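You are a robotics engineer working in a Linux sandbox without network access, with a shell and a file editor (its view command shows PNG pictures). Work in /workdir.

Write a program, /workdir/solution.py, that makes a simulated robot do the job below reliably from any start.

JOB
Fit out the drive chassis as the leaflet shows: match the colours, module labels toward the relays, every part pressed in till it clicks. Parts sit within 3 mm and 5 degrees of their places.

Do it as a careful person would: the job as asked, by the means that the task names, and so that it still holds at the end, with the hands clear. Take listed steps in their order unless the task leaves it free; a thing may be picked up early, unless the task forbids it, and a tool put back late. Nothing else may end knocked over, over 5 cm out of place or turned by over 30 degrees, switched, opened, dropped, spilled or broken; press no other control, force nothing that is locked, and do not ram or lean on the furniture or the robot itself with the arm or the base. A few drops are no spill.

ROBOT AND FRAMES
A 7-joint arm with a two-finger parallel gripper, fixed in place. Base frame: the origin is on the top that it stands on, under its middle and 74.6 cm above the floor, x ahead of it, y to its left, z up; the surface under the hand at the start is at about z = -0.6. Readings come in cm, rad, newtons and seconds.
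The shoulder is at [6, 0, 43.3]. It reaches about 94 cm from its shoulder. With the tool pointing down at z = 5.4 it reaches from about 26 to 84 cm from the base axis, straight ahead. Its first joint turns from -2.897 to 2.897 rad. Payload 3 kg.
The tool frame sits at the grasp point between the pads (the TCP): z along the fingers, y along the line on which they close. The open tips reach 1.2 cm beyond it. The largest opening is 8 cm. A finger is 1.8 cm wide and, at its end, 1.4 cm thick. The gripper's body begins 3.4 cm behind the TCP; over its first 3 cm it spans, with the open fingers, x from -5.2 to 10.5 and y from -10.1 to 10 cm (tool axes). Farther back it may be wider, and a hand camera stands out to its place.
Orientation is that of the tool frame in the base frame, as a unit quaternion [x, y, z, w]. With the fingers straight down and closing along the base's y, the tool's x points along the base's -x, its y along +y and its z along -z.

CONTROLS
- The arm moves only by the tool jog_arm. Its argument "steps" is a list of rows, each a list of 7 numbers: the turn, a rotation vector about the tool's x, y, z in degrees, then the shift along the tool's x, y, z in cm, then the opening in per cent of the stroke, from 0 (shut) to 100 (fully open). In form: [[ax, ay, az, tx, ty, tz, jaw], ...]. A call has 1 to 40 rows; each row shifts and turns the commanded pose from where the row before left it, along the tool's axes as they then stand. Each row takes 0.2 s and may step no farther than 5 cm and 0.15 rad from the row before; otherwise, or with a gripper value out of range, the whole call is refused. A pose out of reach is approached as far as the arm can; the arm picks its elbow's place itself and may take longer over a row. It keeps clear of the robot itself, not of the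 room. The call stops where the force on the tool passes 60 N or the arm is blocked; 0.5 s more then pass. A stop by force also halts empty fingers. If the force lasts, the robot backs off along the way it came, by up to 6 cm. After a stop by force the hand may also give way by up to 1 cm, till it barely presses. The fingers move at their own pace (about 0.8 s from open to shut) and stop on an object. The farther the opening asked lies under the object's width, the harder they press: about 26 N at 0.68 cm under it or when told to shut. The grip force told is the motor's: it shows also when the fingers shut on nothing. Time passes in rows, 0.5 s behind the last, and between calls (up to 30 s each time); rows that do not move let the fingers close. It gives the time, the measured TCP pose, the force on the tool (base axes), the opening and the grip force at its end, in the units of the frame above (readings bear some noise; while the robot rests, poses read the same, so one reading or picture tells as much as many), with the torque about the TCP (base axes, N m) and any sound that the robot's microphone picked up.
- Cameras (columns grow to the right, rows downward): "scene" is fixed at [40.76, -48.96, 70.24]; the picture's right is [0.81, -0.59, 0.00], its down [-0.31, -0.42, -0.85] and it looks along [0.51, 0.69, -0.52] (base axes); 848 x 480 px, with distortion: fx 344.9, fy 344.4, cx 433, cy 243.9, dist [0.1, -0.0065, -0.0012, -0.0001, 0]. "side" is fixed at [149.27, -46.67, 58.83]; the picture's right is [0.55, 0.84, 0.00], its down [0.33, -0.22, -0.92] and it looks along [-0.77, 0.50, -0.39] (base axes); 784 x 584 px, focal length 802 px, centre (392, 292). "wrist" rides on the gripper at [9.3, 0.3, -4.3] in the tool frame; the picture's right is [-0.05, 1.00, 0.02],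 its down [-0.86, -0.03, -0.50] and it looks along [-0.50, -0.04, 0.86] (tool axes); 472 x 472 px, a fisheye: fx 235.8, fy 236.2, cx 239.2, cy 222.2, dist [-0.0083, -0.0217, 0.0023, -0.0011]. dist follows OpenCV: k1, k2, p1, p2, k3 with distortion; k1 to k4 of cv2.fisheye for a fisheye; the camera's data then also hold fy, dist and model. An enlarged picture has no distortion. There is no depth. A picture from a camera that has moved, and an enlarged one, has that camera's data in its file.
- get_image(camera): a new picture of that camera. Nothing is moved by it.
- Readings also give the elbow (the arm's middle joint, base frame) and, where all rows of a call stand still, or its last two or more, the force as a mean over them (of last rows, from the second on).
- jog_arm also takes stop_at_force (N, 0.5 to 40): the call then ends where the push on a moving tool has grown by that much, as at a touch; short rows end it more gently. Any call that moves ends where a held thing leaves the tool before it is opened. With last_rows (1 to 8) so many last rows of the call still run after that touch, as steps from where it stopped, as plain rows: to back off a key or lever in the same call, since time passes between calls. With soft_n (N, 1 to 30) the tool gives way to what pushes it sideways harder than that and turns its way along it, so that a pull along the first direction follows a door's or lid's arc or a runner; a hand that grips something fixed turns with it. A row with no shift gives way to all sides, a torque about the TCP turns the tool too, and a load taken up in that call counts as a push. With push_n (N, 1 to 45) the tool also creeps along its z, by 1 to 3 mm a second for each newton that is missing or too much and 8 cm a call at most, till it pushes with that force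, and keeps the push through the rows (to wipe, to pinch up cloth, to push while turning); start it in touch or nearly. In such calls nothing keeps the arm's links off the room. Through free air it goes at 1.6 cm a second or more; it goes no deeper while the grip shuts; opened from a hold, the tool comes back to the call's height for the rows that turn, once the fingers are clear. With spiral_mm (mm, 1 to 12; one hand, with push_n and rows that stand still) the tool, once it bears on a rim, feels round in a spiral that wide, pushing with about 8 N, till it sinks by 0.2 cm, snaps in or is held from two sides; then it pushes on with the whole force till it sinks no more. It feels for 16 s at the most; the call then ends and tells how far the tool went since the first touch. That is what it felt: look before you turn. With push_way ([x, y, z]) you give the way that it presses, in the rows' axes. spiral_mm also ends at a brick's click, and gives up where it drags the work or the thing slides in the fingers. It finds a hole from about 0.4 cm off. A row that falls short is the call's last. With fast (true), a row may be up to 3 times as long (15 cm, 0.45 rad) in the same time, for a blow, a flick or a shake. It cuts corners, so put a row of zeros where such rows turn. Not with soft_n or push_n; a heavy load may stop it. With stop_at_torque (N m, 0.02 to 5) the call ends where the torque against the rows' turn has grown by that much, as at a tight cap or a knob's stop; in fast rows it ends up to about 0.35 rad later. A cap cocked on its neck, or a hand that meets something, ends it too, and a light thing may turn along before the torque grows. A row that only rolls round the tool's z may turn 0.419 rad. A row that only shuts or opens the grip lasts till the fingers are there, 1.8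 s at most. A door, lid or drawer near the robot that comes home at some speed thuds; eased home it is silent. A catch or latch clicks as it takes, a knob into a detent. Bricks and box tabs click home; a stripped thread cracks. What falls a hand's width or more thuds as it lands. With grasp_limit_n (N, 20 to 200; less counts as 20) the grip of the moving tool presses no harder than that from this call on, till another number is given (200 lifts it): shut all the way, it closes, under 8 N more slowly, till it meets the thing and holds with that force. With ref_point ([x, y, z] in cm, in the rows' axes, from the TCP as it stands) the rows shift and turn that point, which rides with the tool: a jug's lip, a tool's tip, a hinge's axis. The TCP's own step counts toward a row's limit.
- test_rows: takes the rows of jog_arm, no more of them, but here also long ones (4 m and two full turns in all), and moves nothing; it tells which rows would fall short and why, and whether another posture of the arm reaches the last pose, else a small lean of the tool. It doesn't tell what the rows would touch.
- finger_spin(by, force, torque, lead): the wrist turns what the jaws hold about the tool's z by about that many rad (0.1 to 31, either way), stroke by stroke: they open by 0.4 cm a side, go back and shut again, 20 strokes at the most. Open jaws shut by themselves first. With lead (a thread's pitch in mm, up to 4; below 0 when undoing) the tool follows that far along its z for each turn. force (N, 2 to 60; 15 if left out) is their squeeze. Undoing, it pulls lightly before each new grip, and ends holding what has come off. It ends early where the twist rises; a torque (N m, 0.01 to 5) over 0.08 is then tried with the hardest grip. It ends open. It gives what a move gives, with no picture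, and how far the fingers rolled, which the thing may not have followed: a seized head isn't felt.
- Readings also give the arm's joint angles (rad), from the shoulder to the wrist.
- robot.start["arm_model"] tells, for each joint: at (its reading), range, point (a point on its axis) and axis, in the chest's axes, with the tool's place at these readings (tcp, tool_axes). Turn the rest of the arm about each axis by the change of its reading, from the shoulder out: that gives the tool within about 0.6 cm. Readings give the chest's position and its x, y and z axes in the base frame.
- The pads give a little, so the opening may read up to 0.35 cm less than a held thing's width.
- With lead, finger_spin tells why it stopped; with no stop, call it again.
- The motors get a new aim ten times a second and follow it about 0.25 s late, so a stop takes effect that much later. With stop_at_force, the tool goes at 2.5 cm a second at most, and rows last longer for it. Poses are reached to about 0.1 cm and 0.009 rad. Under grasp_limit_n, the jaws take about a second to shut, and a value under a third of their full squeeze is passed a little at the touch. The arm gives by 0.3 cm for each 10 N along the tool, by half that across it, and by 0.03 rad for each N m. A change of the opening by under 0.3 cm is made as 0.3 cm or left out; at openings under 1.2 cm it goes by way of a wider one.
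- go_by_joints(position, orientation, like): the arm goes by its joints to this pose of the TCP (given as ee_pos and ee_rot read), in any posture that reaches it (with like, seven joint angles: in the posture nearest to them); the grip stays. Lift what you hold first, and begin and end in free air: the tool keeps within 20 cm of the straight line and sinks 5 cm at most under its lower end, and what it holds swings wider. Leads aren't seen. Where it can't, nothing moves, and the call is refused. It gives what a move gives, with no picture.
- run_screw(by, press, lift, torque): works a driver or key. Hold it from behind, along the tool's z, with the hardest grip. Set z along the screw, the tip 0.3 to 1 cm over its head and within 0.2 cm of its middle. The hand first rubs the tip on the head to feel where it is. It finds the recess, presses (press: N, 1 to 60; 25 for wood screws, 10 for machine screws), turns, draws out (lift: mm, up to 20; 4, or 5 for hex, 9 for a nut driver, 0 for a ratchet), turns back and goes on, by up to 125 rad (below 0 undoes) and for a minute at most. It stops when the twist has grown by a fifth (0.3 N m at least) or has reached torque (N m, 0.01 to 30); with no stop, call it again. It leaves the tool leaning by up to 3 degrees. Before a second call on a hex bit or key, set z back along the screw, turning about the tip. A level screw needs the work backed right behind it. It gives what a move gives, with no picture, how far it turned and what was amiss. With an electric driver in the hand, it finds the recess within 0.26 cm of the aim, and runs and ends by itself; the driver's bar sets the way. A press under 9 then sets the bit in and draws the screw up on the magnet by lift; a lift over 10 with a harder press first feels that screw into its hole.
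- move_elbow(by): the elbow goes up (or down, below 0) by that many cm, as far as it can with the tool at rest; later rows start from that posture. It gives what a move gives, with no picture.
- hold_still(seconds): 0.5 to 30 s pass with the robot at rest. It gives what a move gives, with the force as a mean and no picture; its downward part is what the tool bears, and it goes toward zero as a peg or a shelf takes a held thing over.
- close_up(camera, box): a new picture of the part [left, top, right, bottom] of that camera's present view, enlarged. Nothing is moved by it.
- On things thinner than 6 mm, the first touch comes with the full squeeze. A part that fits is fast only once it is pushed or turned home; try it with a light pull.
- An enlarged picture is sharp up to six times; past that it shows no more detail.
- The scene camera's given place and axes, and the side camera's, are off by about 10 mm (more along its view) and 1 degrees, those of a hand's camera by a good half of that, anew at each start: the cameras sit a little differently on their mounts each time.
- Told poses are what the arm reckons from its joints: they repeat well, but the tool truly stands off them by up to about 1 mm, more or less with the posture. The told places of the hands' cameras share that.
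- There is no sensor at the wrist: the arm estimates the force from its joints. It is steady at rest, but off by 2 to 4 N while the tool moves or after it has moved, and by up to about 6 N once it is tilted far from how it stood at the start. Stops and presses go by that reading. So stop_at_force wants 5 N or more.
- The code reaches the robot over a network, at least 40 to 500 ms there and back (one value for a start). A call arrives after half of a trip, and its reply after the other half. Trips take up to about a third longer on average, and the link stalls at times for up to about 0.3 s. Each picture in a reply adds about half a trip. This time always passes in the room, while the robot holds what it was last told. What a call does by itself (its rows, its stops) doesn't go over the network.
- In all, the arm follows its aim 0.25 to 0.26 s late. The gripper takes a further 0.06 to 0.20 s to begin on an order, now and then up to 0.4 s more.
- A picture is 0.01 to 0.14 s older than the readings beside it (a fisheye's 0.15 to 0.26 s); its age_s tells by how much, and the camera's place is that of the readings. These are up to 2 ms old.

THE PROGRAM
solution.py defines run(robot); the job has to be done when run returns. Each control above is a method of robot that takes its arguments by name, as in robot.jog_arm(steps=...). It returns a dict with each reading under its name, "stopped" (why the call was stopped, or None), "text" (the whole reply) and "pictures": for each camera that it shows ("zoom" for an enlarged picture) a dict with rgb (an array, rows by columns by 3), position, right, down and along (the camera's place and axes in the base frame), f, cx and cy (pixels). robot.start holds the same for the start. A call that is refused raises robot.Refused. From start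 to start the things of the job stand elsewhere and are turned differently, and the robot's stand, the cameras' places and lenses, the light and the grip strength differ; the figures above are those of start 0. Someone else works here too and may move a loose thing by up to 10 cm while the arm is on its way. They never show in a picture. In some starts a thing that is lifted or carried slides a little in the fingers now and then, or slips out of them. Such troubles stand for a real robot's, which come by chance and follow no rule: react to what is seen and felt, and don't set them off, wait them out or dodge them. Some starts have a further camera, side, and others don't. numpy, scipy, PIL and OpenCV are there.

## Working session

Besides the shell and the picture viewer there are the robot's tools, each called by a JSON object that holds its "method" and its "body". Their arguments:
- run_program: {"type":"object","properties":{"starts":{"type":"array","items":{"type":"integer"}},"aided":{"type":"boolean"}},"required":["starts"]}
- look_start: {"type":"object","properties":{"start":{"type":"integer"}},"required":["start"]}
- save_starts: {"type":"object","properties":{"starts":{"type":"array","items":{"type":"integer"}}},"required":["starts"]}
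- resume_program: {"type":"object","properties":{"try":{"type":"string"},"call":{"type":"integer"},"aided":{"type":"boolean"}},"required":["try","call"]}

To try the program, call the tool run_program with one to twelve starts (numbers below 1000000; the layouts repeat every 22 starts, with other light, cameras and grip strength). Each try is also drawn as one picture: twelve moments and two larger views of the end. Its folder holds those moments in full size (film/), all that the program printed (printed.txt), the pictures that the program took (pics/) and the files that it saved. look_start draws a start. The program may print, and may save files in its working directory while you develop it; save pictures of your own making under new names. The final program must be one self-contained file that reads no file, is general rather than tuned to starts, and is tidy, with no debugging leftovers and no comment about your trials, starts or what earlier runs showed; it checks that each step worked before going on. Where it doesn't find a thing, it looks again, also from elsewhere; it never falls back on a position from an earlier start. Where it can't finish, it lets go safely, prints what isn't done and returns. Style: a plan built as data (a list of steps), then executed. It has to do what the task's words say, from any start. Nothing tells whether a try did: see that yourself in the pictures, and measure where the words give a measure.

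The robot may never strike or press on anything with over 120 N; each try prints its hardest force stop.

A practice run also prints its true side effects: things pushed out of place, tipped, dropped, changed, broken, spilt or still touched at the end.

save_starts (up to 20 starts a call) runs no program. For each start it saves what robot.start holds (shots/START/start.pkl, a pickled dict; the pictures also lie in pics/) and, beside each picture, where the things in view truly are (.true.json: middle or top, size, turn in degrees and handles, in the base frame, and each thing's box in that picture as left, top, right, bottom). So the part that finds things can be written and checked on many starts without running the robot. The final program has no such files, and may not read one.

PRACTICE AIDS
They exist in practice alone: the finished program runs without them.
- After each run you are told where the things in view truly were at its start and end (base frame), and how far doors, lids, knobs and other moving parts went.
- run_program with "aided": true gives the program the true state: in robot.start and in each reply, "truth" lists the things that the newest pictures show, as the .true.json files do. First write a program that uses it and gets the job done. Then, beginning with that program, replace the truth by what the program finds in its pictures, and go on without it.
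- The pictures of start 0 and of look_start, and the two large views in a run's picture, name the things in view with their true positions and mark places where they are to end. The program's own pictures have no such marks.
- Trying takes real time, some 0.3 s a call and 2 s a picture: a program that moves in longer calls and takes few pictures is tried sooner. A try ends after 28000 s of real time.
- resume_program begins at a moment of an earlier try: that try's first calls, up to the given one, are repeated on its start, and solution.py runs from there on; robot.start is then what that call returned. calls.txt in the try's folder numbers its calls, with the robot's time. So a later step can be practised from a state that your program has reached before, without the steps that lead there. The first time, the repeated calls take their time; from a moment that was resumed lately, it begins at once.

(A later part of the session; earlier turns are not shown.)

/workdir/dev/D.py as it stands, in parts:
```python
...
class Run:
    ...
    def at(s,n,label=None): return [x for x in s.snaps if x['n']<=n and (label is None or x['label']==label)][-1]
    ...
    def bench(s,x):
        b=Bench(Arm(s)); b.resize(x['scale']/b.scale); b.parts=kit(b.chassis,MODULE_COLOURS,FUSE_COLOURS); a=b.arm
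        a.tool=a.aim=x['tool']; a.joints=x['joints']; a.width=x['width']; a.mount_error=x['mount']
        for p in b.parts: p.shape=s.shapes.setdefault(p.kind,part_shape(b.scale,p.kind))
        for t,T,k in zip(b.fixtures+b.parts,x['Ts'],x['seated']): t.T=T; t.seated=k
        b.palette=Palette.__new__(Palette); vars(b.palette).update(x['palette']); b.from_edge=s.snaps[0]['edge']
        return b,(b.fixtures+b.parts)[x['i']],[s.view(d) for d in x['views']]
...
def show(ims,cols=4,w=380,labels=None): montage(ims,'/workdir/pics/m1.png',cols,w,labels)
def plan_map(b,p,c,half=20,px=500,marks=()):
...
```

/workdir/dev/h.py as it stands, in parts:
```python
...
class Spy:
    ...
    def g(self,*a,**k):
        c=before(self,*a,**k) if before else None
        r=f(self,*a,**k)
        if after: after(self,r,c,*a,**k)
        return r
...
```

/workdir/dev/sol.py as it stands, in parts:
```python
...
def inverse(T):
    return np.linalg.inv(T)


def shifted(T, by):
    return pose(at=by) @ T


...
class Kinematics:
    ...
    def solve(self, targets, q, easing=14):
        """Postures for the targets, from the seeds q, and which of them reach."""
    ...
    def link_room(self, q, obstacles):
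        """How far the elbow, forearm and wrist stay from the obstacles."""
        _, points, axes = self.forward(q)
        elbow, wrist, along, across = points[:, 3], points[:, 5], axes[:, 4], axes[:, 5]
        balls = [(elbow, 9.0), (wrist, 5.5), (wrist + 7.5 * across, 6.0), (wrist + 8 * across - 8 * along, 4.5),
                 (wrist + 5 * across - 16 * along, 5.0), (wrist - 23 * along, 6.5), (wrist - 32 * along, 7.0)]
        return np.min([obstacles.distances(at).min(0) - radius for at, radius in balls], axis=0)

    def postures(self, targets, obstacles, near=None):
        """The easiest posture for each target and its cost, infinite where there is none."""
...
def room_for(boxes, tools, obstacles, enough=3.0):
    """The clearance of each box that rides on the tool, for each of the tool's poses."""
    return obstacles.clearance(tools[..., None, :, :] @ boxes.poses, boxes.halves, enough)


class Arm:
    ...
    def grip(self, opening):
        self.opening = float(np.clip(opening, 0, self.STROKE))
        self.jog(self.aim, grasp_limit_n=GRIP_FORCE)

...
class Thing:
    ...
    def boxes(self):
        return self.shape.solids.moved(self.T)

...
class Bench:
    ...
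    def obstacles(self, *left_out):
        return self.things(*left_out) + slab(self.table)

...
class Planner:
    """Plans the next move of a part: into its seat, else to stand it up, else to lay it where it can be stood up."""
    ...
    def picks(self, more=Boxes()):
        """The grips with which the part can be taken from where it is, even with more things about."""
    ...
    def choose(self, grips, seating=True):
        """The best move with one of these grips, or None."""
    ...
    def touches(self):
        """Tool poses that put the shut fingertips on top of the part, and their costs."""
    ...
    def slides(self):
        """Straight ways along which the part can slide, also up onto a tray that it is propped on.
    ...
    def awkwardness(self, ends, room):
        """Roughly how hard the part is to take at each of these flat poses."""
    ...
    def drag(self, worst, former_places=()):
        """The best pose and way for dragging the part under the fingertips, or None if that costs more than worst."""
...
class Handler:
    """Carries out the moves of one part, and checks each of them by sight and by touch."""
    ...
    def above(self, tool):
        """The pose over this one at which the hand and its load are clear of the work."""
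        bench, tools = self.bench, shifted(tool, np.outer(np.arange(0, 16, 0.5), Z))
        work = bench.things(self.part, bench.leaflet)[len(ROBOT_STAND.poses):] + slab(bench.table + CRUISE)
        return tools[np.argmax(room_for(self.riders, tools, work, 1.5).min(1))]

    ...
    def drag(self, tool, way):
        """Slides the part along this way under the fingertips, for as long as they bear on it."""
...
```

```bash
cd /workdir/dev && W=150 ./lg 017_start149 205 560 "hol 0|truth|SETBACK a move| \. go_" | cut -c1-150 | head -60; W=150 ./lg 017_start149 496 553 "hol 0|truth|SETBACK a move|REFUSED" | head -30
```

```text
[210] INSPECT white module [57.75 1.4 0.83] 0.1 None
[260] INSPECT white module [-9.5 84.5 3.67] 0.11 None
[266] INSPECT white module [34. 61. 3.67] 0.19 None
[272] INSPECT white module [57. 32.5 1.27] 0.19 None
[280] INSPECT white module [ 44. -36.5 1.27] 0.02 None
[288] INSPECT white module [66.5 20.5 1.27] 0.1 None
[320] INSPECT white module [-15. 81. 3.67] 0.24 None
[326] INSPECT white module [51.5 33. 3.67] 0.22 None
[332] INSPECT white module [34.5 60. 3.67] 0.23 None
[338] INSPECT white module [56.5 32.5 3.67] 0.16 None
[348] INSPECT white module [ 43. -38. 1.27] 0.0 None
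[356] INSPECT white module [-30. 52.5 1.27] 0.06 None
[362] INSPECT white module [66. 20. 1.27] 0.16 None
[368] INSPECT white module [37. 46.5 3.67] 0.23 None
[368] SETBACK it wasn't found
white module: it wasn't found
[370] . jog 6 [45.59 49.55 17.57] F [-2. 2. -0.] w 0.0 21 
[371] . jog 3 [45.59 49.56 20.53] F [-2. -0. -0.] w 0.0 21 
[420] INSPECT white module [-9.5 85. 3.67] 0.15 None
[426] INSPECT white module [34. 61. 3.67] 0.25 None
[435] INSPECT white module [ 44. -36.5 1.27] 0.03 None
[442] INSPECT white module [57. 32.5 1.27] 0.1 None
[442] INSPECT white module [104.5 -26. 3.67] 0 None
[473] INSPECT white module [-15. 81.5 3.67] 0.22 None
[479] INSPECT white module [34.5 60. 3.67] 0.18 None
[485] INSPECT white module [51.5 33. 3.67] 0.16 None
[493] INSPECT white module [ 43. -38. 1.27] 0.0 None
[501] INSPECT white module [56.5 32. 3.67] 0.23 None
[503] REFUSED go_by_joints it found no way there; nothing moved
[505] REFUSED go_by_joints it found no way there; nothing moved
[508] REFUSED go_by_joints it found no way there; nothing moved
[509] REFUSED go_by_joints it found no way there; nothing moved
[510] REFUSED go_by_joints it found no way there; nothing moved
[512] REFUSED go_by_joints it found no way there; nothing moved
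[513] REFUSED go_by_joints it found no way there; nothing moved
[514] REFUSED go_by_joints it found no way there; nothing moved
[516] REFUSED go_by_joints it found no way there; nothing moved
[521] REFUSED go_by_joints it found no way there; nothing moved
[523] REFUSED go_by_joints it found no way there; nothing moved
[526] REFUSED go_by_joints it found no way there; nothing moved
[527] REFUSED go_by_joints it found no way there; nothing moved
[528] REFUSED go_by_joints it found no way there; nothing moved
[531] REFUSED go_by_joints it found no way there; nothing moved
[532] REFUSED go_by_joints it found no way there; nothing moved
[533] REFUSED go_by_joints it found no way there; nothing moved
[535] REFUSED go_by_joints it found no way there; nothing moved
[536] REFUSED go_by_joints it found no way there; nothing moved
[537] REFUSED go_by_joints it found no way there; nothing moved
[539] REFUSED go_by_joints it found no way there; nothing moved
[542] REFUSED go_by_joints it found no way there; nothing moved
[544] REFUSED go_by_joints it found no way there; nothing moved
[545] REFUSED go_by_joints it found no way there; nothing moved
[546] REFUSED go_by_joints it found no way there; nothing moved
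[547] REFUSED go_by_joints it found no way there; nothing moved
[548] REFUSED go_by_joints it found no way there; nothing moved
[549] REFUSED go_by_joints it found no way there; nothing moved
[550] REFUSED go_by_joints it found no way there; nothing moved
[551] REFUSED go_by_joints it found no way there; nothing moved
[552] SETBACK the arm was blocked (arm near the robot's body); the commanded pose is now the measured one
white module: the arm was blocked (arm near the robot's body); the commanded pose is now the measured one
[497] . go_ 0 [54.98 31.27 16.02] F [-0. 0. 1.] w 0.0 21 
[498] . go_ 0 [54.58 35. 15.84] F [-0. 1. 0.] w 0.0 21 
[499] . go_ 0 [54.48 37.55 15.57] F [-2. 0. 1.] w 0.0 22 
[501] INSPECT white module [56.5 32. 3.67] 0.23 None
[502] . go_ 0 [10.73 61.19 13.1 ] F [-0. 1. -0.] w 0.0 21 
[504] . go_ 0 [-13.2 59.44 12.97] F [-0. 1. 0.] w 0.0 22 
[506] . go_ 0 [-20.82 57.06 13.07] F [-0. 2. -1.] w 0.0 21 
[507] . go_ 0 [-28.15 53.72 13.31] F [1. 0. 1.] w 0.0 21 
[511] . go_ 0 [-29.96 51.45 13.39] F [-1. 1. 0.] w 0.0 22 
[515] . go_ 0 [-32.16 53.54 13.47] F [-2. 2. 0.] w 0.0 21 
[517] . go_ 0 [-28.01 60.06 15.68] F [-0. 2. 1.] w 0.0 22 
[520] . go_ 0 [-32.98 57.03 14.25] F [-1. 2. 0.] w 0.0 21 
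[522] . go_ 0 [-35.36 55.5 13.75] F [-1. 1. 1.] w 0.0 22 
[524] . go_ 0 [-36.17 54.93 13.51] F [0. 1. 1.] w 0.0 22 
[525] . go_ 0 [-36.98 54.39 13.38] F [-2. 0. 0.] w 0.0 21 
[529] . go_ 0 [-36.68 53.76 13.26] F [-1. 1. 0.] w 0.0 21 
[530] . go_ 0 [-36.47 53.18 13.29] F [-1. 0. 0.] w 0.0 21 
[534] . go_ 0 [-36.85 50.48 13.22] F [-1. 1. 0.] w 0.0 22 
[538] . go_ 0 [-31.85 51.9 12.77] F [-0. 1. 2.] w 0.0 21 
[540] . go_ 0 [-32.36 54.08 13.59] F [-1. 2. 2.] w 0.0 22 
[541] . go_ 0 [-32.98 56.04 14.61] F [-1. 2. -0.] w 0.0 21 
[543] . go_ 0 [-33.31 56.94 15.12] F [-1. 1. 1.] w 0.0 22 
[552] . go_ 0 [-26.69 54.44 15.28] F [-2. 1. 2.] w 0.0 21 stopped: the arm was blocked (arm near the robot's body)
[552] SETBACK the arm was blocked (arm near the robot's body); the commanded pose is now the measured one
white module: the arm was blocked (arm near the robot's body); the commanded pose is now the measured one
```

```bash
cd /workdir/dev && cat src/60_parts.py; grep -n "ROBOT_STAND =" -A4 src/*.py; grep -n "MAP_CELLS =\|^CELL\|def from_above" -A12 src/50_fixtures.py | head -60; cat rp.py; ls ../runs/017_start149/film
```

```text
# ---------------------------------------------------------------- finding the parts

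TINTS = {
    "yellow": [(56, 0.35), (54, 0.55), (48, 0.75)],
    "orange": [(29, 0.37), (30, 0.55), (24, 0.75)],
    "red": [(357, 0.45), (2, 0.65), (5, 0.85)],
    "teal": [(187, 0.46), (186, 0.6), (185, 0.78)],
    "blue": [(225, 0.66), (225, 0.8)],
    "purple": [(250, 0.58)],
    "neutral": [(0, 0.0), (207, 0.11), (212, 0.24)],
}


def chroma(hue, saturation):
    return saturation * np.exp(1j * DEG * hue)


class Palette:
    """Tells the parts' colours from each other and from the mat and the trays, by hue and saturation."""

    def __init__(self, white, mat, tray):
        self.white = 255 * white / white.mean()
        self.tints = {name: [chroma(*tint) for tint in tints] for name, tints in TINTS.items()}
        self.tints.update(mat=[self.split(mat)[0]], tray=[self.split(tray)[0]])

    def split(self, rgb):
        hsv = cv2.cvtColor((rgb / self.white).astype(np.float32).reshape(-1, 1, 3), cv2.COLOR_RGB2HSV).reshape(rgb.shape)
        return chroma(hsv[..., 0], hsv[..., 1]), hsv[..., 2]

    def likeness(self, colour, rgb):
        """From 0 to 1, how much the pixels look like the colour."""
        if not rgb.size:
            return np.zeros(rgb.shape[:-1])
        tint, value = self.split(rgb)
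        away = {name: np.min([np.abs(tint - t) for t in tints], 0) for name, tints in self.tints.items()}
        own = away.pop(colour if colour in away else "neutral")
        darkest = {"white": 0.4, "grey": 0.2, "blue": 0.22}.get(colour, 0.15)
        return np.clip(0.5 + 10 * (np.min(list(away.values()), 0) - own), 0, 1) * np.clip(2 * value / darkest - 1.5, 0, 1)

    def fits(self, colour, rgb, shares):
        """From 0 to 1, how well a surface fits the colour. Where it mirrors the mat or a tray, it tells nothing."""
        mirrored = self.likeness("mat", rgb) + self.likeness("tray", rgb)
        return min(1, shares @ (2 * self.likeness(colour, rgb) + 0.7 * mirrored))


def body_colours(shape, T, views, screens):
    """What the views show on the shape's visible body, and each sample's share of it."""
    body = shape.skin[shape.paint == "body"]
    points, normals = apply(T, body[:, :3]), body[:, 3:] @ T[:3, :3].T
    screens, colours, weights = screens + shape.solids.grown(-0.06).moved(T), [], []
    for view in views:
        pixels = view.project(points)
        colours.append(sample(view.rgb, pixels))
        weights.append(dot(normals, unit(view.eye - points)).clip(0) * view.shows(pixels)
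                       * ((screens + view.hand).first_hit(view.eye, points - view.eye) > 1))
    return np.concatenate(colours), np.concatenate(weights) / (np.sum(weights) + 1)


def directions(count):
    """Unit vectors spread evenly over the sphere."""
    z, angle = np.linspace(1, -1, count), 2.39996 * np.arange(count)
    return np.c_[np.sqrt(1 - z ** 2) * np.cos(angle), np.sqrt(1 - z ** 2) * np.sin(angle), z]


def orientations(kind, resting):
    """Orientations to try: those on one of its faces, or all. Only a module has a front and a back."""
    ups = np.array([Z, -Z, X, Y, -X, -Y]) if resting else directions(110)
    ups = ups if kind == "module" else ups[ups[:, 0] + ups[:, 1] >= 0]
    return np.concatenate([with_up(up, np.arange(0, 360, 10 if resting else 15)) for up in ups])


ASPECTS = directions(150)


@cache
def aspects(shape):
    """For each direction of view, the weights of the shape's edge points and of its skin points."""
    inner, edges, skins = shape.solids.grown(-0.06), [], []
    for eye in 20 * ASPECTS:
        points, _, weight = shape.edges_from(eye)
        edges.append(~shape.fine * weight * (inner.first_hit(eye, points - eye) > 1))
        points, normals = shape.skin[:, :3], shape.skin[:, 3:]
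        skins.append(dot(normals, unit(eye - points)).clip(0) * (inner.first_hit(eye, points - eye) > 1))
    return np.array(edges), np.array(skins)


def votes(shape, turns, centre, offsets, view, likeness):
    """How well the view's edges and colours speak for the shape, as orientations by offsets from the centre."""
    cell, side = 1.3 * shape.spacing, 56
    sight, distance = unit(view.eye - centre), np.linalg.norm(view.eye - centre)
    axes = with_up(sight, [0])[0]
    ticks = (np.arange(side) - side // 2) * cell
    pixels = view.project(centre + ticks[None, :, None] * axes[0] + ticks[:, None, None] * axes[1])
    blur = 0.45 * cell * view.resolution(centre)
    laid = sample(cv2.GaussianBlur(view.rgb.astype(np.float32), (0, 0), blur), pixels)
    edges = doubled_edges(laid)
    layers = cv2.GaussianBlur(np.dstack([edges.real, edges.imag, 2 * likeness(laid) - 1]).astype(np.float32), (0, 0), 0.6)

    def cells(points):
        at = np.round(points[..., :2] * distance / (distance - points[..., 2:]) / cell).astype(int)
        return 3 * (at[..., 1] * side + at[..., 0])

    seen, count = axes @ turns, layers.size
    edge_weight, skin_weight = (weights[(seen[:, 2] @ ASPECTS.T).argmax(1)] for weights in aspects(shape))
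    row, line = np.nonzero(edge_weight[:, ::2])
    at, along = (dot(seen[row], shape.lines[2 * line, None, k:k + 3]) for k in (0, 3))
    tangent = along[:, 0] + 1j * along[:, 1]
    doubled = edge_weight[row, 2 * line] * tangent ** 2 / (np.abs(tangent) + 1e-6)
    skin_weight = skin_weight * np.select([shape.paint == "body", shape.paint == "black"], [1, -0.5])
    skin_row, spot = np.nonzero(skin_weight)
    columns = np.r_[cells(at), cells(at) + 1, cells(dot(seen[skin_row], shape.skin[spot, None, :3])) + 2]
    used, columns = np.unique(columns, return_inverse=True)
    templates = csr_matrix((np.r_[doubled.real, doubled.imag, skin_weight[skin_row, spot]].astype(np.float32),
                            (np.r_[row, row, skin_row], columns)), (len(turns), len(used)))
    shifts, back = np.unique(cells(offsets @ axes.T), return_inverse=True)
    return (templates @ layers.ravel()[(used[:, None] + shifts + 3 * (side + 1) * (side // 2)) % count])[:, back]


def rough_poses(shape, turns, centre, views, likeness, count):
    """The best few of these orientations, each at its best place near the centre."""
    offsets = 1.5 * shape.spacing * (np.indices((17, 17, 17)).reshape(3, -1).T - 8)
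    offsets = offsets[np.linalg.norm(offsets, axis=1) < 13 * shape.spacing]
    score = sum(votes(shape, turns, centre, offsets, view, likeness) for view in views)
    best, found = score.max(1), []
    for _ in range(count):
        i = best.argmax()
        found.append(pose(turns[i], centre + offsets[score[i].argmax()]))
        best[dot(turns, turns[i]).sum(1) > 1 + 2 * np.cos(28 * DEG)] = -np.inf
    return found


src/20_shapes.py:20:ROBOT_STAND = Boxes(pose(at=[(-4, 0, 3), (3, 0, 30)]), [(19.5, 22.5, 7.5), (10, 12, 22)])
src/20_shapes.py-21-
src/20_shapes.py-22-
src/20_shapes.py-23-def chassis_shape(scale):
src/20_shapes.py-24-    shape = Shape(scale, 0.4)
3:CELL = 0.5
4-MAP_CORNER = np.array([-30.0, -65.0])
5:MAP_CELLS = MAP_CORNER + CELL * np.stack(np.meshgrid(np.arange(270), np.arange(320)), -1)
6-
7-
8-@dataclass(eq=False)
9-class Thing:
10-    """A fixture, or a part with the thing that takes it and its place in that, at full size."""
11-    name: str
12-    kind: str
13-    colour: str = ""
14-    holder: "Thing" = None
15-    place: tuple = ()
16-    shape: Shape = None
17-    T: np.ndarray = None
--
83:def from_above(view, image, height, screens, backdrop=Boxes()):
84-    """The image laid on the map at this height, and how well each cell is seen: not behind screens or before a backdrop."""
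85-    rays = np.dstack([MAP_CELLS, np.full(MAP_CELLS.shape[:2], height)]) - view.eye
86-    pixels = view.project(view.eye + rays)
87-    seen = view.shows(pixels, 3)
88-    seen[seen] = (((screens + view.hand.grown(0.15)).first_hit(view.eye, rays[seen]) > 1)
89-                  & np.isinf(backdrop.first_hit(view.eye, rays[seen])))
90-    return sample(image, pixels), seen * unit(-rays)[..., 2].clip(0) ** 2
91-
92-
93-def doubled_edges(image):
94-    """A colour image's edges as complex numbers of twice their angle and of a length under one."""
95-    doubled = ((np.gradient(image, axis=0) - 1j * np.gradient(image, axis=1)) ** 2).sum(2)
import pickle
def replies(run):
    f=open(f'/workdir/runs/{run}/replies.pkl','rb'); out=[]
    while True:
        try: out.append(pickle.load(f))
        except Exception: return out
def loadall(p):
    f=open(p,'rb'); out=[]
    while True:
        try: out.append(pickle.load(f))
        except Exception: return out
import cv2
def unpack(r): return dict(r,pictures={k:dict(p,rgb=cv2.imdecode(p['rgb'],1)) for k,p in r['pictures'].items()})
class Replay:
    class Refused(Exception): pass
    def __init__(s,run): s.R=replies(run); s.start=unpack(s.R[0][1]); s.i=0
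    def __getattr__(s,n):
        def f(**k):
            s.i+=1; m,r=s.R[s.i]; assert m==n,(s.i,m,n)
            if 'refused' in r: raise s.Refused(r['refused'])
            return unpack(r)
        return f
00_0s.png
01_82s.png
02_159s.png
03_311s.png
04_480s.png
05_819s.png
06_1011s.png
07_1382s.png
08_1700s.png
09_2319s.png
10_2710s.png
11_3083s.png
```

View /workdir/runs/017_start149/film.png

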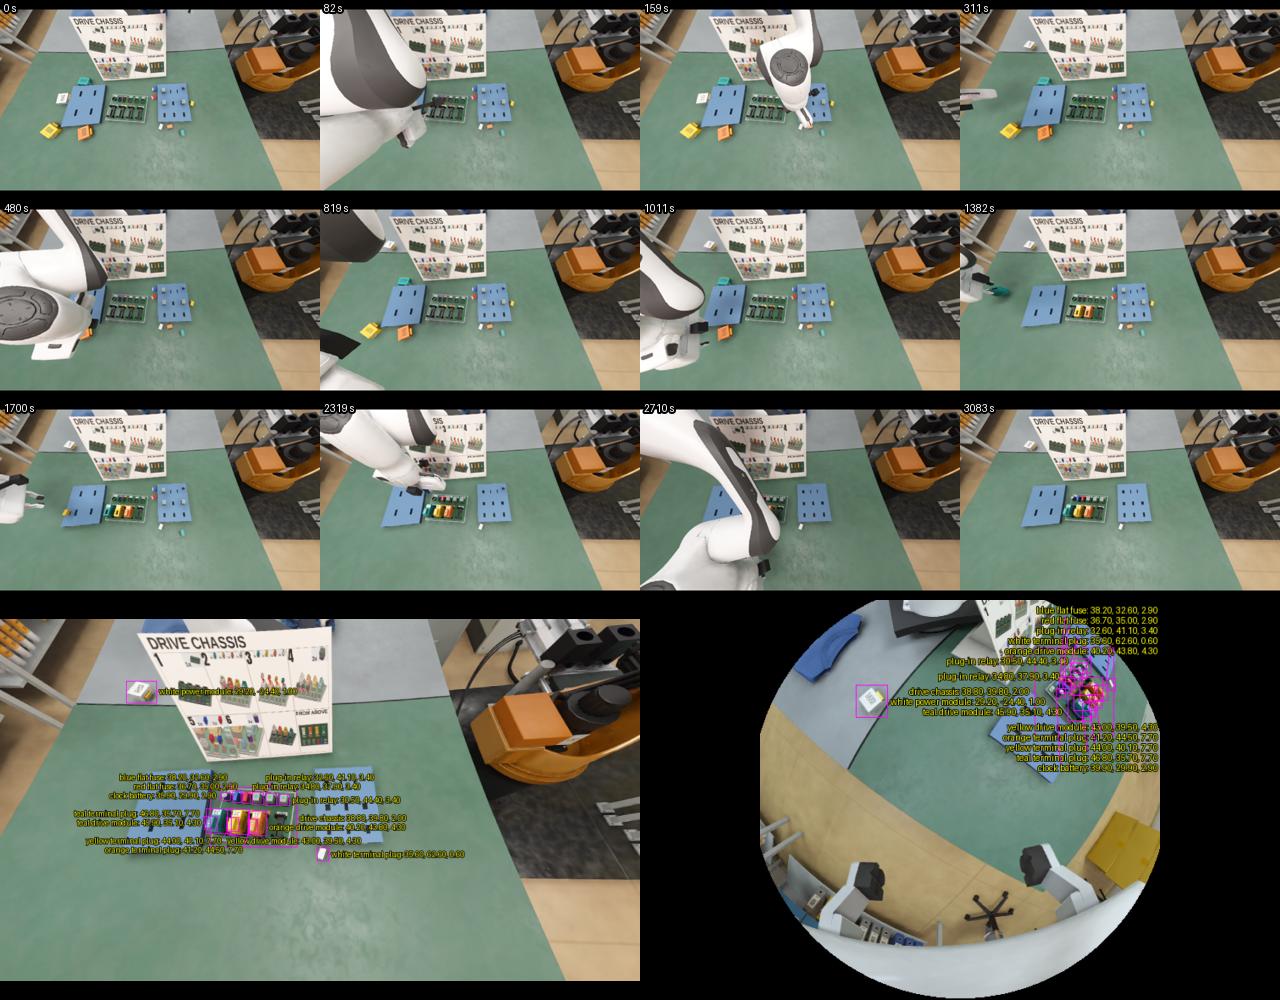

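```bash
cd /workdir/dev && cat src/80_planning.py
```

```text
# ---------------------------------------------------------------- choosing grips and places

PAD = np.array(list(itertools.product(np.linspace(-0.8, 0.8, 9), [0], np.linspace(-0.5, 1.1, 9))))
PAD_MIDDLE, PAD_AREA = 0.3, 3.24
EXTRA_MOVE, AWKWARD, NO_GRIP = 3.0, 4.0, 16.0
OVERTRAVEL = 0.25
EASY_REACH = 55
TAKING, LEAVING = {1.6: 0, 1.0: 0.4, 0.6: 1.5}, {1.2: 0, 0.7: 0.2, 0.35: 1.0}


@dataclass
class Grips:
    """Ways to hold a part: tool poses in its frame, its width there, the opening to come with, the area held, costs."""
    tools: np.ndarray
    widths: np.ndarray
    openings: np.ndarray
    areas: np.ndarray
    costs: np.ndarray

    def __getitem__(self, chosen):
        return Grips(*(column[chosen] for column in vars(self).values()))

    def charged(self, extra):
        """These grips at a further cost, without those for which it is infinite."""
        return replace(self, costs=self.costs + extra)[np.isfinite(extra)]


def groups_of(rows):
    """The first of each kind of equal rows, and each row's kind."""
    _, first, kinds = np.unique(np.round(rows).astype(int), axis=0, return_index=True, return_inverse=True)
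    return first, kinds


def grips_across(shape, axis):
    """Tool poses that close along this axis of the part, from all round it; its width there; the areas held."""
    solids = shape.solids
    high, low = solids.reach(axis).max(), -solids.reach(-axis).max()
    across = np.arange(-6, 7) * 0.16 * (shape.high[0] + 0.5)
    along = np.arange(-3, 4) * 0.46 * np.sqrt(shape.high[2])
    spots = ([0], along[2:5], along[1:]) if axis[0] else (across, [0], along[1:]) if axis[1] else (across, along[3:5], [0])
    first = with_up(axis, [0])[0, 0]
    axes = np.concatenate([turn(np.outer(np.arange(0, 360, 7.5) * DEG, axis))
                           @ np.column_stack([np.cross(way, first), way, first]) for way in (axis, -axis)])
    middles = np.array(list(itertools.product(*spots)))[:, None] + (high + low) / 2 * axis
    tools = pose(axes, middles - PAD_MIDDLE * axes[:, :, 2]).reshape(-1, 4, 4)
    tools = tools[room_for(hand_boxes(high - low)[6:], tools, solids).min(1) > 0.3]

    pads = (PAD @ tools[:, :3, :3].transpose(0, 2, 1) + tools[:, None, :3, 3]).reshape(-1, 3)
    areas = PAD_AREA
    for way in (axis, -axis):
        faces = [solids[i] for i in np.flatnonzero(solids.reach(way) > solids.reach(way).max() - 0.17)]
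        touched = [face.distances(pads + np.outer((face.poses[0, :3, 3] - pads) @ axis, axis))[0] < 0 for face in faces]
        areas = np.minimum(areas, PAD_AREA * np.any(touched, 0).reshape(len(tools), -1).mean(1))
    return tools[areas > 0.2], high - low, areas[areas > 0.2]


@cache
def grips_for(shape, kind):
    """Grips on a part's opposite faces. Those from top to foot hold poorly and are a last resort."""
    sets = [grips_across(shape, axis) for axis in (X, Y, Z)]
    if kind == "battery":
        tools, width, areas = sets[0]
        middle = np.abs(tools[:, 1, 3] + PAD_MIDDLE * tools[:, 1, 2]) < 0.1
        sets[:2] = [(spin @ tools[middle], width, 2 * areas[middle]) for spin in pose(with_up(Z, range(0, 180, 15)))]
    tools, widths, areas = zip(*sets)
    tools, widths, areas = np.concatenate(tools), np.repeat(widths, [len(a) for a in areas]), np.concatenate(areas)
    lever = np.linalg.norm(tools[:, :3, 3] + PAD_MIDDLE * tools[:, :3, 2], axis=1)
    return Grips(tools, widths, widths + 1.0, areas, 1.2 / areas + 0.2 * lever + AWKWARD * np.abs(tools[:, 2, 1]))


def tightness(tools, openings, obstacles, boxes=slice(None)):
    """A cost for how close the hand comes to the obstacles, infinite where it would touch them."""
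    costs, fingers = np.zeros(len(tools)), (np.arange(len(hand_boxes(0).poses)) < 6)[boxes]
    for opening in np.unique(openings):
        chosen = openings == opening
        spare = room_for(hand_boxes(opening)[boxes], tools[chosen], obstacles, 1.6) - np.where(fingers, 0.08, 0.2)
        costs[chosen] = np.where(spare < 0, np.inf, 2 * np.exp(-spare.clip(0) / np.where(fingers, 0.12, 0.35))).max(1)
    return costs


def best_openings(tools, widths, margins, obstacles):
    """How far to open the fingers at each of these poses, and what their tightness costs."""
    openings, costs = widths + 0.0, np.full(len(tools), np.inf)
    for margin, extra in margins.items():
        chosen = np.flatnonzero(costs > extra)
        tried = np.minimum(widths[chosen] + margin, Arm.STROKE)
        cost = tightness(tools[chosen], tried, obstacles) + extra
        better = cost <= costs[chosen]
        openings[chosen[better]], costs[chosen[better]] = tried[better], cost[better]
    return openings, costs


@dataclass
class Goal:
    """Poses that a part may be put in, and what it costs to finish from each. A holder has a hole for it."""
    poses: np.ndarray
    costs: np.ndarray
    floor: float
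    holder: Thing = None


@dataclass
class Move:
    cost: float
    grip: Grips
    T: np.ndarray
    holder: Thing


class Planner:
    """Plans the next move of a part: into its seat, else to stand it up, else to lay it where it can be stood up."""

    def __init__(self, bench, part, shunned=(), without=()):
        self.bench, self.part, self.shunned = bench, part, shunned
        overhang = [bench.leaflet.boxes()[0].moved(pose(at=-depth * Z)) for depth in (4, 8, 12)]
        self.things, self.table = sum(overhang, bench.things(part, *without)), slab(bench.table)
        self.grips = grips_for(part.shape, part.kind)

    def strain(self, tools):
        """The arm's cost for these tool poses, which similar poses share; more near poses that have failed."""
        if not len(tools):
            return np.zeros(0)
        model = self.bench.arm.model
        stretch = np.maximum(np.linalg.norm(tools[:, :3, 3] - model.shoulder, axis=1) - 82, 0) ** 2 / 5
        first, kinds = groups_of(np.c_[20 * tools[:, :3, 1], 20 * tools[:, :3, 2], stretch])
        costs = model.postures(tools[first], self.things + self.table)[1][kinds]
        for T in self.shunned:
            costs += 4 * np.exp(8 * (dot(tools[:, :3, :3], T[:3, :3]).sum(1) - 3) - np.linalg.norm(tools[:, :3, 3] - T[:3, 3], axis=1) / 5)
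        return costs

    def face_up(self, direction):
        """The part's direction that points up when it rests on the face most nearly opposite to this one."""
        face = max((X, -X, Y, -Y, Z, -Z), key=direction.dot)
        return unit(face + abs(face[0]) * SLOPE_WHEN_LYING.get(self.part.kind, 0) * Z)

    def picks(self, more=Boxes()):
        """The grips with which the part can be taken from where it is, even with more things about."""
        T, grips = self.part.T, self.grips
        grips = grips[grips.tools[:, :3, 2] @ T[2, :3] < -0.45]
        grips = grips.charged(tightness(T @ grips.tools, grips.openings, self.table))
        openings, costs = best_openings(T @ grips.tools, grips.widths, TAKING, self.things + more)
        grips = replace(grips, openings=openings).charged(costs)
        tools = T @ grips.tools
        return grips.charged(self.strain(tools) + 1 + tools[:, 2, 2])

    def price(self, grips, goal):
        """The cost of each grip at each pose of the goal. Only the likelier grips are worked out."""
        prices = np.full((len(grips.costs), len(goal.poses)), np.inf)
        tools = goal.poses[0] @ grips.tools
        likely = np.flatnonzero(tools[:, 2, 2] < -0.45)
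        tools, openings = tools[likely], grips.widths[likely] + 0.9
        floor = slab(goal.floor)
        overhanging = 1 + tightness(tools, openings, floor, slice(8)) + tightness(tools, openings, self.table)
        guess = grips.costs[likely] + np.minimum(tightness(tools, openings, floor), overhanging)
        kinds = groups_of(np.c_[20 * tools[:, :3, 1], 20 * tools[:, :3, 2]])[1]
        for kind in np.unique(kinds):
            guess[kinds == kind] += 0.3 * guess[kinds == kind].argsort().argsort()
        likely = likely[guess.argsort()[:min(400 // len(goal.poses), np.isfinite(guess).sum())]]

        tools = (goal.poses @ grips.tools[likely, None]).reshape(-1, 4, 4)
        costs = best_openings(tools, np.repeat(grips.widths[likely], len(goal.poses)), LEAVING, self.things + self.table)[1]
        costs[np.isfinite(costs)] += self.strain(tools[np.isfinite(costs)])
        prices[likely] = costs.reshape(-1, len(goal.poses)) + grips.costs[likely, None] + goal.costs
        return prices

    def free_spots(self, count):
        """Roomy points on the mat and on the trays' tops, well within reach, and their costs."""
        bench, radius = self.bench, np.linalg.norm(self.part.shape.high[1:])
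        cells = MAP_CELLS[::3, ::3][bench.from_edge[::3, ::3] > 10]
        points = np.c_[cells, np.full(len(cells), bench.table)]
        room = sum((thing.boxes() for thing in bench.trays), Boxes()).distances(points + Z).min(0) - radius
        for tray in bench.trays:
            local = apply(inverse(tray.T), points)[:, :2] / bench.scale
            slots = np.array(TRAY_SLOTS[tray.kind])
            from_slots = (np.abs(local[:, None] - slots[:, :2]) - slots[:, 2:] / 2).max(2).min(1)
            on_top = (np.abs(local) < np.array([10, 13]) - radius).all(1) & (from_slots > min(radius, 3))
            points[on_top, 2], room[on_top] = bench.table + tray.shape.high[2], np.inf
        others = bench.things(self.part, *bench.trays)
        room = np.minimum(room, others.distances(points + Z).min(0) - radius)
        tall = (others + bench.planned()).distances(points + 8 * Z).min(0)
        overhead = (ROBOT_STAND + bench.leaflet.boxes()).distances(points + 12 * Z).min(0)
        costs = (((np.linalg.norm(cells - bench.arm.model.shoulder[:2], axis=1) - EASY_REACH) / 13) ** 2
                 + 3 * np.exp(-tall / 7) + 4 * np.exp(-overhead / 12) + 4 * np.exp(-room / 2)
                 + 0.012 * np.linalg.norm(points - self.part.T[:3, 3], axis=1)
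                 + 0.012 * np.linalg.norm(points - bench.chassis.T[:3, 3], axis=1) + np.where(room > 2.5, 0, np.inf))
        for _ in range(count):
            best = costs.argmin()
            if np.isfinite(costs[best]):
                yield points[best], costs[best]
                costs[np.linalg.norm(points - points[best], axis=1) < 9] = np.inf

    def rests(self, up):
        """Goals on free flat spots, with this direction of the part pointing up."""
        height, turns = self.part.shape.solids.reach(-up).max(), with_up(up, range(0, 360, 30))
        return [Goal(pose(turns, point + height * Z), np.full(len(turns), cost), point[2])
                for point, cost in self.free_spots(3)]

    def stands(self):
        """Goals in which the part stands. A fuse's blade is too thin for that without a slot."""
        if self.part.kind != "fuse":
            return self.rests(Z)
        bench, goals = self.bench, []
        tray, others = bench.trays[1], bench.things(self.part, *bench.fixtures)
        for x, y, width, _ in NARROW_SLOTS:
            poses = self.part.poses_in(tray, (x, y, TRAY_TOP + FUSE_SHOULDER))
            cost = 0.5 / width + 3 * np.exp(-bench.planned().distances(poses[:1, :3, 3]).min() / 7)
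            if others.distances(poses[:1, :3, 3]).min() > 1.6:
                goals.append(Goal(poses, np.full(2, cost), bench.table + tray.shape.high[2], tray))
        return goals

    def leading_to(self, goals, next_goals, grips):
        """The goals, charged with the cost of going on from them to the next goals by these grips."""
        if not goals or not next_goals:
            return []
        grips = grips[grips.tools[:, :3, 2] @ goals[0].poses[0, 2, :3] < -0.45]
        grips = grips[np.isfinite(tightness(goals[0].poses[0] @ grips.tools, grips.openings, slab(goals[0].floor)))]
        onward = np.min([self.price(grips, goal).min(1) for goal in next_goals], 0)
        grips = grips.charged(onward - grips.costs + EXTRA_MOVE)
        return [replace(goal, costs=self.price(grips, goal).min(0, initial=np.inf)) for goal in goals]

    def for_seating(self, grips):
        """The grips that can push the part home: from above, best on its broad sides and over its foot."""
        foot = (0, MODULE_FOOT_Y * (self.part.kind == "module"))
        lean, aside = 1 + grips.tools[:, 2, 2], np.linalg.norm(grips.tools[:, :2, 3] - foot, axis=1)
        endwise = np.abs(grips.tools[:, 1, 1]) * (self.part.kind != "battery")
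        return grips.charged(np.where(lean < 0.16, 20 * lean + aside + 2.5 * endwise + 2 / grips.areas - 2 / PAD_AREA, np.inf))

    def stages(self, grips, seating):
        """Yields the grips and goals for one move, each stage a move farther from the seat than the last."""
        part, firm = self.part, self.grips[self.grips.costs < AWKWARD]
        seat = part.seats() if part.holder.seated else part.poses_in(self.bench.chassis, np.add(part.holder.place, part.place))
        rim = seat[0, 2, 3] + part.shape.low[2] + FOOT_LENGTH[part.kind] * self.bench.scale
        seat = [Goal(shifted(seat, -OVERTRAVEL * Z), np.zeros(len(seat)), rim, part.holder)]
        if seating:
            yield self.for_seating(grips), seat
        stands = self.leading_to(self.stands(), seat, self.for_seating(firm))
        yield grips, stands
        up = part.T[2, :3]
        yield grips, [goal for side in (X, -X) if side @ up > -0.5
                      for goal in self.leading_to(self.rests(self.face_up(side)), stands, firm)]
        yield grips, [replace(goal, costs=goal.costs + 10 * EXTRA_MOVE) for goal in self.rests(self.face_up(up))]

    def choose(self, grips, seating=True):
        """The best move with one of these grips, or None."""
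        best = None
        for usable, goals in self.stages(grips, seating) if len(grips.costs) else ():
            for goal in goals if len(usable.costs) else ():
                prices = self.price(usable, goal)
                grip, place = np.unravel_index(prices.argmin(), prices.shape)
                if prices[grip, place] < (best.cost if best else np.inf):
                    T = shifted(goal.poses[place], OVERTRAVEL * Z * (goal.holder is self.part.holder))
                    best = Move(prices[grip, place], usable[grip], T, goal.holder)
            if best and best.cost < min((goal.costs.min() for goal in goals), default=0) + grips.costs.min() + 2 * EXTRA_MOVE:
                break
        return best

    def touches(self):
        """Tool poses that put the shut fingertips on top of the part, and their costs."""
        boxes, middle = self.part.boxes(), self.part.T[:3, 3]
        tools, costs, top = [], [], boxes.reach(Z).max() - middle[2]
        for aside in [0 * X] + [0.45 * self.part.shape.high[1] * heading(angle * DEG) for angle in range(0, 360, 60)]:
            depth = boxes.first_hit(middle + aside + 9 * Z, -Z[None])[0]
            for pitch in (0, -20, 20, -40, -55) if depth < 10 else ():
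                axes = with_up(-Z, range(0, 360, 15)) @ turn(Y * pitch * DEG)
                lowest = np.c_[-0.9 * np.sign(axes[:, 2, 0].round(3)), np.zeros(len(axes)), np.full(len(axes), 1.2)]
                tools += list(pose(axes, middle + aside + (9 - depth) * Z - dot(axes, lowest[:, None])))
                costs += [abs(pitch) / 25 + 1.5 * aside.any() + 3 * (top - 9 + depth)] * len(axes)
        tools = np.reshape(tools, (-1, 4, 4))
        costs = costs + tightness(tools, np.zeros(len(tools)), self.things + self.table)
        return tools[np.isfinite(costs)], costs[np.isfinite(costs)] + self.strain(tools[np.isfinite(costs)])

    def floors(self, points):
        """The height of what is under each of these points, seen from far above."""
        eye = self.part.T[:3, 3] + 2000 * Z
        return eye[2] + (self.things + self.table).first_hit(eye, points - eye) * (points - eye)[:, 2]

    def rests_on(self, thing):
        return room_for(self.part.shape.solids, shifted(self.part.T, -0.6 * Z), thing.boxes()).min() < -0.1

    def slides(self):
        """Straight ways along which the part can slide, also up onto a tray that it is propped on.

        Gives them, the part's flat poses at their ends, and the room round it there: none where it can't lie flat.
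        """
        bench, part, up = self.bench, self.part, self.face_up(self.part.T[2, :3])
        solids, normal = part.shape.solids, part.T[:3, :3] @ up
        flat = nudged(part.T, np.r_[np.cross(normal, Z), (solids.reach(-up).max() - part.T[2, 3]) * Z])
        ways = np.array([np.outer(np.arange(0, 13, 0.5), heading(angle * DEG)) for angle in range(0, 360, 10)])

        def free_from(T):
            room = room_for(solids, shifted(T, ways + 0.3 * Z), self.things).min(2)
            return np.minimum.accumulate(room, 1) > min(0.2, room[0, 0] - 0.06)

        free = free_from(part.T)
        if abs(up[0]) > 0.9 and normal[2] < 0.98 and any(self.rests_on(tray) for tray in bench.trays):
            uphill = unit(ways) @ unit(normal * (1, 1, 0)) < -0.75
            free |= uphill & free_from(shifted(flat, (bench.table + TRAY_TOP * bench.scale) * Z))
        ways = ways[:, 3::3][free[:, 3::3]]
        floors = np.array([self.floors(part.T[:3, 3] + ways + 0.6 * part.shape.high[1] * side) for side in (X, Y, -X, -Y)])
        ends = shifted(flat, ways + np.outer(floors.max(0), Z))
        return ways, ends, room_for(solids, shifted(ends, 0.3 * Z), self.things).min(1) * (np.ptp(floors, axis=0) < 0.3)

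    def awkwardness(self, ends, room):
        """Roughly how hard the part is to take at each of these flat poses."""
        part, places = self.part, ends[:, :3, 3]
        grips = self.grips[(self.grips.costs < AWKWARD) & (self.grips.tools[:, :3, 2] @ self.face_up(part.T[2, :3]) < -0.85)]
        grips = grips[np.argsort(grips.costs)]
        grips = grips[groups_of(np.c_[2 * grips.tools[:, :3, 1], 3 * grips.tools[:, :3, 2]])[0]]
        tools = (shifted(ends, Z)[:, None] @ grips.tools).reshape(-1, 4, 4)
        taking = tightness(tools, np.tile(np.minimum(grips.widths + 2.4, 9), len(ends)), self.things.grown(0.4))
        taking = taking.reshape(len(ends), len(grips.costs)).min(1, initial=NO_GRIP)
        reach, before = (np.abs(np.linalg.norm((at - self.bench.arm.model.shoulder)[..., :2], axis=-1) - EASY_REACH)
                         for at in (places, part.T[:3, 3]))
        reach[reach > max(24, before - 3)] = np.inf
        return (np.where((room > 0.1) & (reach < 24), taking, NO_GRIP) + 2 * np.exp(-room.clip(0) / 1.5)
                + 3 * np.exp(-self.things.distances(places + 7 * Z).min(0) / 8) + 0.5 * np.maximum(reach - 21, 0))

    def drag(self, worst, former_places=()):
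        """The best pose and way for dragging the part under the fingertips, or None if that costs more than worst."""
        (tools, costs), (ways, ends, room), best = self.touches(), self.slides(), None
        tools, costs = tools[np.isfinite(costs)], costs[np.isfinite(costs)]
        at_ends = self.awkwardness(ends, room) + 0.12 * np.linalg.norm(ways, axis=1)
        for place in former_places:
            at_ends += 6 * np.exp(-np.linalg.norm(ends[:, :2, 3] - place[:2], axis=1) / 2)
        for i in at_ends.argsort()[:40]:
            if at_ends[i] + 0.5 * costs.min(initial=np.inf) < worst:
                steps = np.linspace(0, ways[i], int(np.linalg.norm(ways[i])) + 2)[1:]
                total = costs + np.max([tightness(shifted(tools, step), 0 * costs, self.things) for step in steps], 0)
                total[np.isfinite(total)] += self.strain(shifted(tools[np.isfinite(total)], ways[i]))
                if at_ends[i] + 0.5 * total.min() < worst:
                    worst, best = at_ends[i] + 0.5 * total.min(), (tools[total.argmin()], ways[i])
        return best

    def blocker(self):
        """The nearest loose part without which this one could be taken, at once or after a drag; or None."""
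        def distance(other):
            return gap(other.T, self.part.T)[0]

        loose = sorted((other for other in self.bench.parts if other is not self.part and other.T is not None
                        and not other.seated and distance(other) < 16), key=distance)
        for gone in [[other] for other in loose] + [loose] * (len(loose) > 1):
            freed = Planner(self.bench, self.part, without=gone)
            if len(freed.picks().costs) or freed.drag(NO_GRIP):
                return gone[0]
        return None

    def in_the_way(self):
        """Whether the part touches the chassis, or would be hard to take once the modules stand beside it."""
        part, planned = self.part, self.bench.planned()
        return self.rests_on(self.bench.chassis) or (room_for(part.shape.solids, part.T, planned, 10.0).min() < 10
                                                     and self.picks(planned).costs.min(initial=np.inf) > AWKWARD)
```

```bash
cd /workdir/dev && W=170 ./lg 017_start143 1165 1215 "hol 0|truth| \. go_"; grep -n "blue fuse" ../runs/017_start143/log.txt | head -4 | cut -c1-200
```

```text
[1165] . jog 1 [50.09 41.23 3.91] F [-2. -6. 26.] w 1.05 35 
[1166] . jog 3 [50.09 41.23 3.9 ] F [ 3. -2. 4.] w 1.05 35 
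[1166] push True True peak 26.1 left -0.39
[1167] . jog 1 [49.89 41.24 3.7 ] F [-1. 1. 2.] w 1.81 0 
[1167] let go at [50.06 41.25 1.97] up[ 0. -0.01 1. ] in holder [ 0.08 -0.01 -0.4 ] click True
[1168] . jog 6 [50. 41.21 5.63] F [1. 0. 0.] w 1.84 0 
[1169] . jog 5 [49.96 41.23 10.66] F [ 1. -2. -1.] w 1.84 0 
[1170] CHECK red fuse True 0.97
[1170] DRAG blue fuse 10.3 None
[1170] PLAN blue fuse z+3/-4 o1.6 w3.09>lie:26 tcp[ 1.16 -0. 0. ] to[63. 8.5 1.56] 1398
[1171] . jog 1 [49.97 41.23 10.64] F [ 1. -2. -0.] w 4.75 0 
[1171] SETBACK the arm can't get there
blue fuse: the arm can't get there
[1173] . jog 6 [49.99 41.24 12.61] F [ 0. -2. -1.] w 4.75 0 
[1174] . jog 3 [49.96 41.18 15.65] F [ 1. -2. 1.] w 4.75 0 
[1182] INSPECT blue fuse [22.68 39.45 -0.38] 0.97 [22.68 39.42 -0.37] up[1. 0. 0.07]
[1182] DRAG blue fuse 14.6 None
[1182] PLAN blue fuse z-4/-4 o1.6 w3.09>lie:30 tcp[ 1.16 -0. 0. ] to[63. 8.5 1.56] 1408
[1183] . jog 1 [21.03 46.68 12.79] F [ 1. -2. 0.] w 4.75 0 
[1183] SETBACK the arm can't get there
blue fuse: the arm can't get there
[1185] . jog 6 [21.01 46.64 14.69] F [ 1. -2. -0.] w 4.75 0 
[1186] . jog 3 [21.05 46.64 17.77] F [ 1. -2. -0.] w 4.75 0 
[1194] INSPECT blue fuse [22.68 39.42 -0.37] 0.97 [22.7 39.45 -0.37] up[ 1. -0. 0.07]
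[1194] DRAG blue fuse 16.0 None
[1194] PLAN blue fuse z+4/-4 o1.6 w3.09>lie:34 tcp[ 1.16 -0. 0. ] to[63. 8.5 1.56] 1420
[1195] . jog 1 [21. 46.65 12.8 ] F [ 1. -1. 2.] w 4.75 0 
[1195] SETBACK the arm can't get there
blue fuse: the arm can't get there
[1197] . jog 6 [20.96 46.61 14.75] F [ 0. -2. 0.] w 4.75 0 
[1198] . jog 3 [20.97 46.62 17.73] F [-0. -2. 1.] w 4.75 0 
[1206] INSPECT blue fuse [22.7 39.45 -0.37] 0.97 [22.67 39.44 -0.37] up[ 1. -0. 0.07]
[1206] DRAG blue fuse 16.0 None
[1206] PLAN blue fuse z+3/-4 o1.6 w3.09>lie:38 tcp[ 1.16 -0. 0. ] to[63. 8.5 1.56] 1429
[1207] . jog 1 [21.07 46.67 12.81] F [ 1. -1. -0.] w 4.75 0 
[1207] SETBACK the arm can't get there
blue fuse: the arm can't get there
[1209] . jog 6 [21.02 46.63 14.71] F [ 1. -1. 1.] w 4.75 0 
[1210] . jog 3 [21.01 46.67 17.71] F [ 1. -1. -1.] w 4.75 0 
110:[133] INSPECT blue fuse [23.   39.    0.24] 0.96 [22.68 39.45 -0.38] up[ 1.   -0.    0.06]
1553:[1170] DRAG blue fuse 10.3 None
1554:[1170] PLAN blue fuse z+3/-4 o1.6 w3.09>lie:26 tcp[ 1.16 -0.    0.  ] to[63.    8.5   1.56] 1398
1557:blue fuse: the arm can't get there
```

```bash
cd /workdir/dev && export OMP_NUM_THREADS=1 OPENBLAS_NUM_THREADS=1 && sed -n 1,22p src/20_shapes.py; grep -n "def leaflet_shape" -B4 -A14 src/20_shapes.py; cat > a8.py <<'E'
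from D import *
r=Run('sets/017_start143.pkl'); b,p,_=r.bench(r.at(1170,'plan'))
pl=Planner(b,p); g=pl.picks(); m=pl.choose(g); h=Handler(b,p); arm=b.arm; arm.opening=arm.width=m.grip.openings
goal=p.T@m.grip.tools; above=h.above(shifted(goal,5*Z))
q,c=arm.model.postures(goal[None],b.obstacles(p),arm.joints); print(q,c, goal, above[:3,3])
q2,ok=arm.model.solve(above[None],q[0],3); print(q2,ok)
print('room',room_for(h.riders,goal,b.leaflet.boxes()),room_for(h.riders,above,b.leaflet.boxes()),arm.model.link_room(np.r_[q,q2],b.leaflet.boxes()))
print('fuse in leaflet',(inverse(b.leaflet.T)@p.T)[:3,3],'n picks',len(g.costs))
ex=arm.model.postures(p.T@g.tools,pl.things+pl.table)[1]; print(np.sort(g.costs)[:10],ex[g.costs.argsort()][:20])
t,c=pl.touches(); print(len(c),np.sort(c)[:5]); w,e,ro=pl.slides(); a=pl.awkwardness(e,ro); print(np.sort(a)[:5],w[a.argmin()]); print(pl.drag(np.inf))
show([plan_map(b,p,p.T[:3,3],25)],1,500)
E
python3 a8.py
```

```text
# ---------------------------------------------------------------- the things of the job

BOARD_TOP, TRAY_TOP = 1.6, 2.0
MODULE_X, MODULE_Y = (-8.4, -2.8, 2.8, 8.4), 3.6
RELAY_X, FUSE_X, BATTERY_X, FRONT_Y = (-9.0, -4.8, -0.6), (3.2, 6.2), 9.6, -4.8
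PLUG_ON_MODULE = (0, 1.3, 3.65)
MODULE_FOOT_Y, FUSE_SHOULDER = 0.8, 0.6
FOOT_LENGTH = {"module": 0.9, "plug": 0.8, "relay": 0.8, "fuse": 1.0, "battery": 1.05}
SLOPE_WHEN_LYING = {"fuse": 0.075, "relay": -0.017}
MODULE_LABELS = [(x, -0.9, 3.4) for x in MODULE_X]
FUSE_LABELS = [(x, -7.3, 2.2) for x in FUSE_X]
LABELS = MODULE_LABELS + FUSE_LABELS + [(x, -7.3, 2.0) for x in RELAY_X] + [(BATTERY_X, -7.3, 2.4)]
NARROW_SLOTS = ([(x, 7.0, 0.52, 2.53) for x in (-1.0, 3.5)]
                + [(x, y, 1.12, 2.53) for x, y in ((-6, -9), (0, -9), (6, -9), (0, -1.5))])
TRAY_SLOTS = {
    "module tray": [(x, y, 1.12, 3.73) for x in (-4.2, 4.2) for y in (-5.4, 7.0)],
    "plug tray": NARROW_SLOTS + [(x, y, 1.52, 2.13) for x, y in ((-6, -1.5), (6, -1.5), (-6, 7))],
}
LEAFLET_FACE = pose(turn(X * 60 * DEG), (0, 0, 0.5))
ROBOT_STAND = Boxes(pose(at=[(-4, 0, 3), (3, 0, 30)]), [(19.5, 22.5, 7.5), (10, 12, 22)])


52-        shape.patch(span(x, width), span(y, length), level(TRAY_TOP))
53-    return shape.done()
54-
55-
56:def leaflet_shape():
57-    shape = Shape(1.0, 1.0)
58-    corners = apply(LEAFLET_FACE, [(-21, 0, 0), (21, 0, 0), (21, 30, 0), (-21, 30, 0)])
59-    for a, b in zip(corners, np.roll(corners, 1, 0)):
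60-        shape.line(a, b, LEAFLET_FACE[:3, 2], LEAFLET_FACE[:3, 2])
61-    shape.solids = Boxes(LEAFLET_FACE @ pose(at=(0, 15, -0.3)), (21, 15.3, 0.3))
62-    shape.solid(42, (0, 19.3), (0, 0.4))
63-    for height in (5, 10, 15, 20):
64-        shape.solid(30, (0.6 * height, 19.3), (0, height))
65-    return shape.done()
66-
67-
68-def part_shape(scale, kind):
69-    """Parts stand with z up, their thin side along x and a module's label toward -y."""
70-    shape = Shape(scale, 0.3 if kind == "module" else 0.15)
[[ 1.514  1.016 -0.469  1.903 -2.259 -0.451 -0.409]] [2.44] [[ 0.679  0.733  0.041 22.636]
 [ 0.734 -0.678 -0.037 39.489]
 [ 0.001  0.055 -0.998  0.786]
 [ 0.     0.     0.     1.   ]] [22.636 39.489 10.786]
[[ 1.445  0.73  -0.336  1.991 -2.762 -0.476  0.026]] [False]
room [1.675 1.976 2.701 2.879 3.    3.    2.169 2.501 0.93  3.    3.    3.    3.   ] [3. 3. 3. 3. 3. 3. 3. 3. 3. 3. 3. 3. 3.] [14.044 20.053]
fuse in leaflet [15.185 -3.445  0.486] n picks 4
[10.284 11.758 12.02  13.71 ] [2.087 2.079 2.025 2.017]
81 [1.555 1.611 1.647 1.699 1.832]
[17.202 17.228 17.242 17.281 17.294] [ 7.794 -4.5    0.   ]
(array([[ 0.47 ,  0.866, -0.171, 22.466],
       [ 0.814, -0.5  , -0.296, 39.07 ],
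       [-0.342,  0.   , -0.94 ,  1.495],
       [ 0.   ,  0.   ,  0.   ,  1.   ]]), array([ 3.897, -2.25 ,  0.   ]))
```

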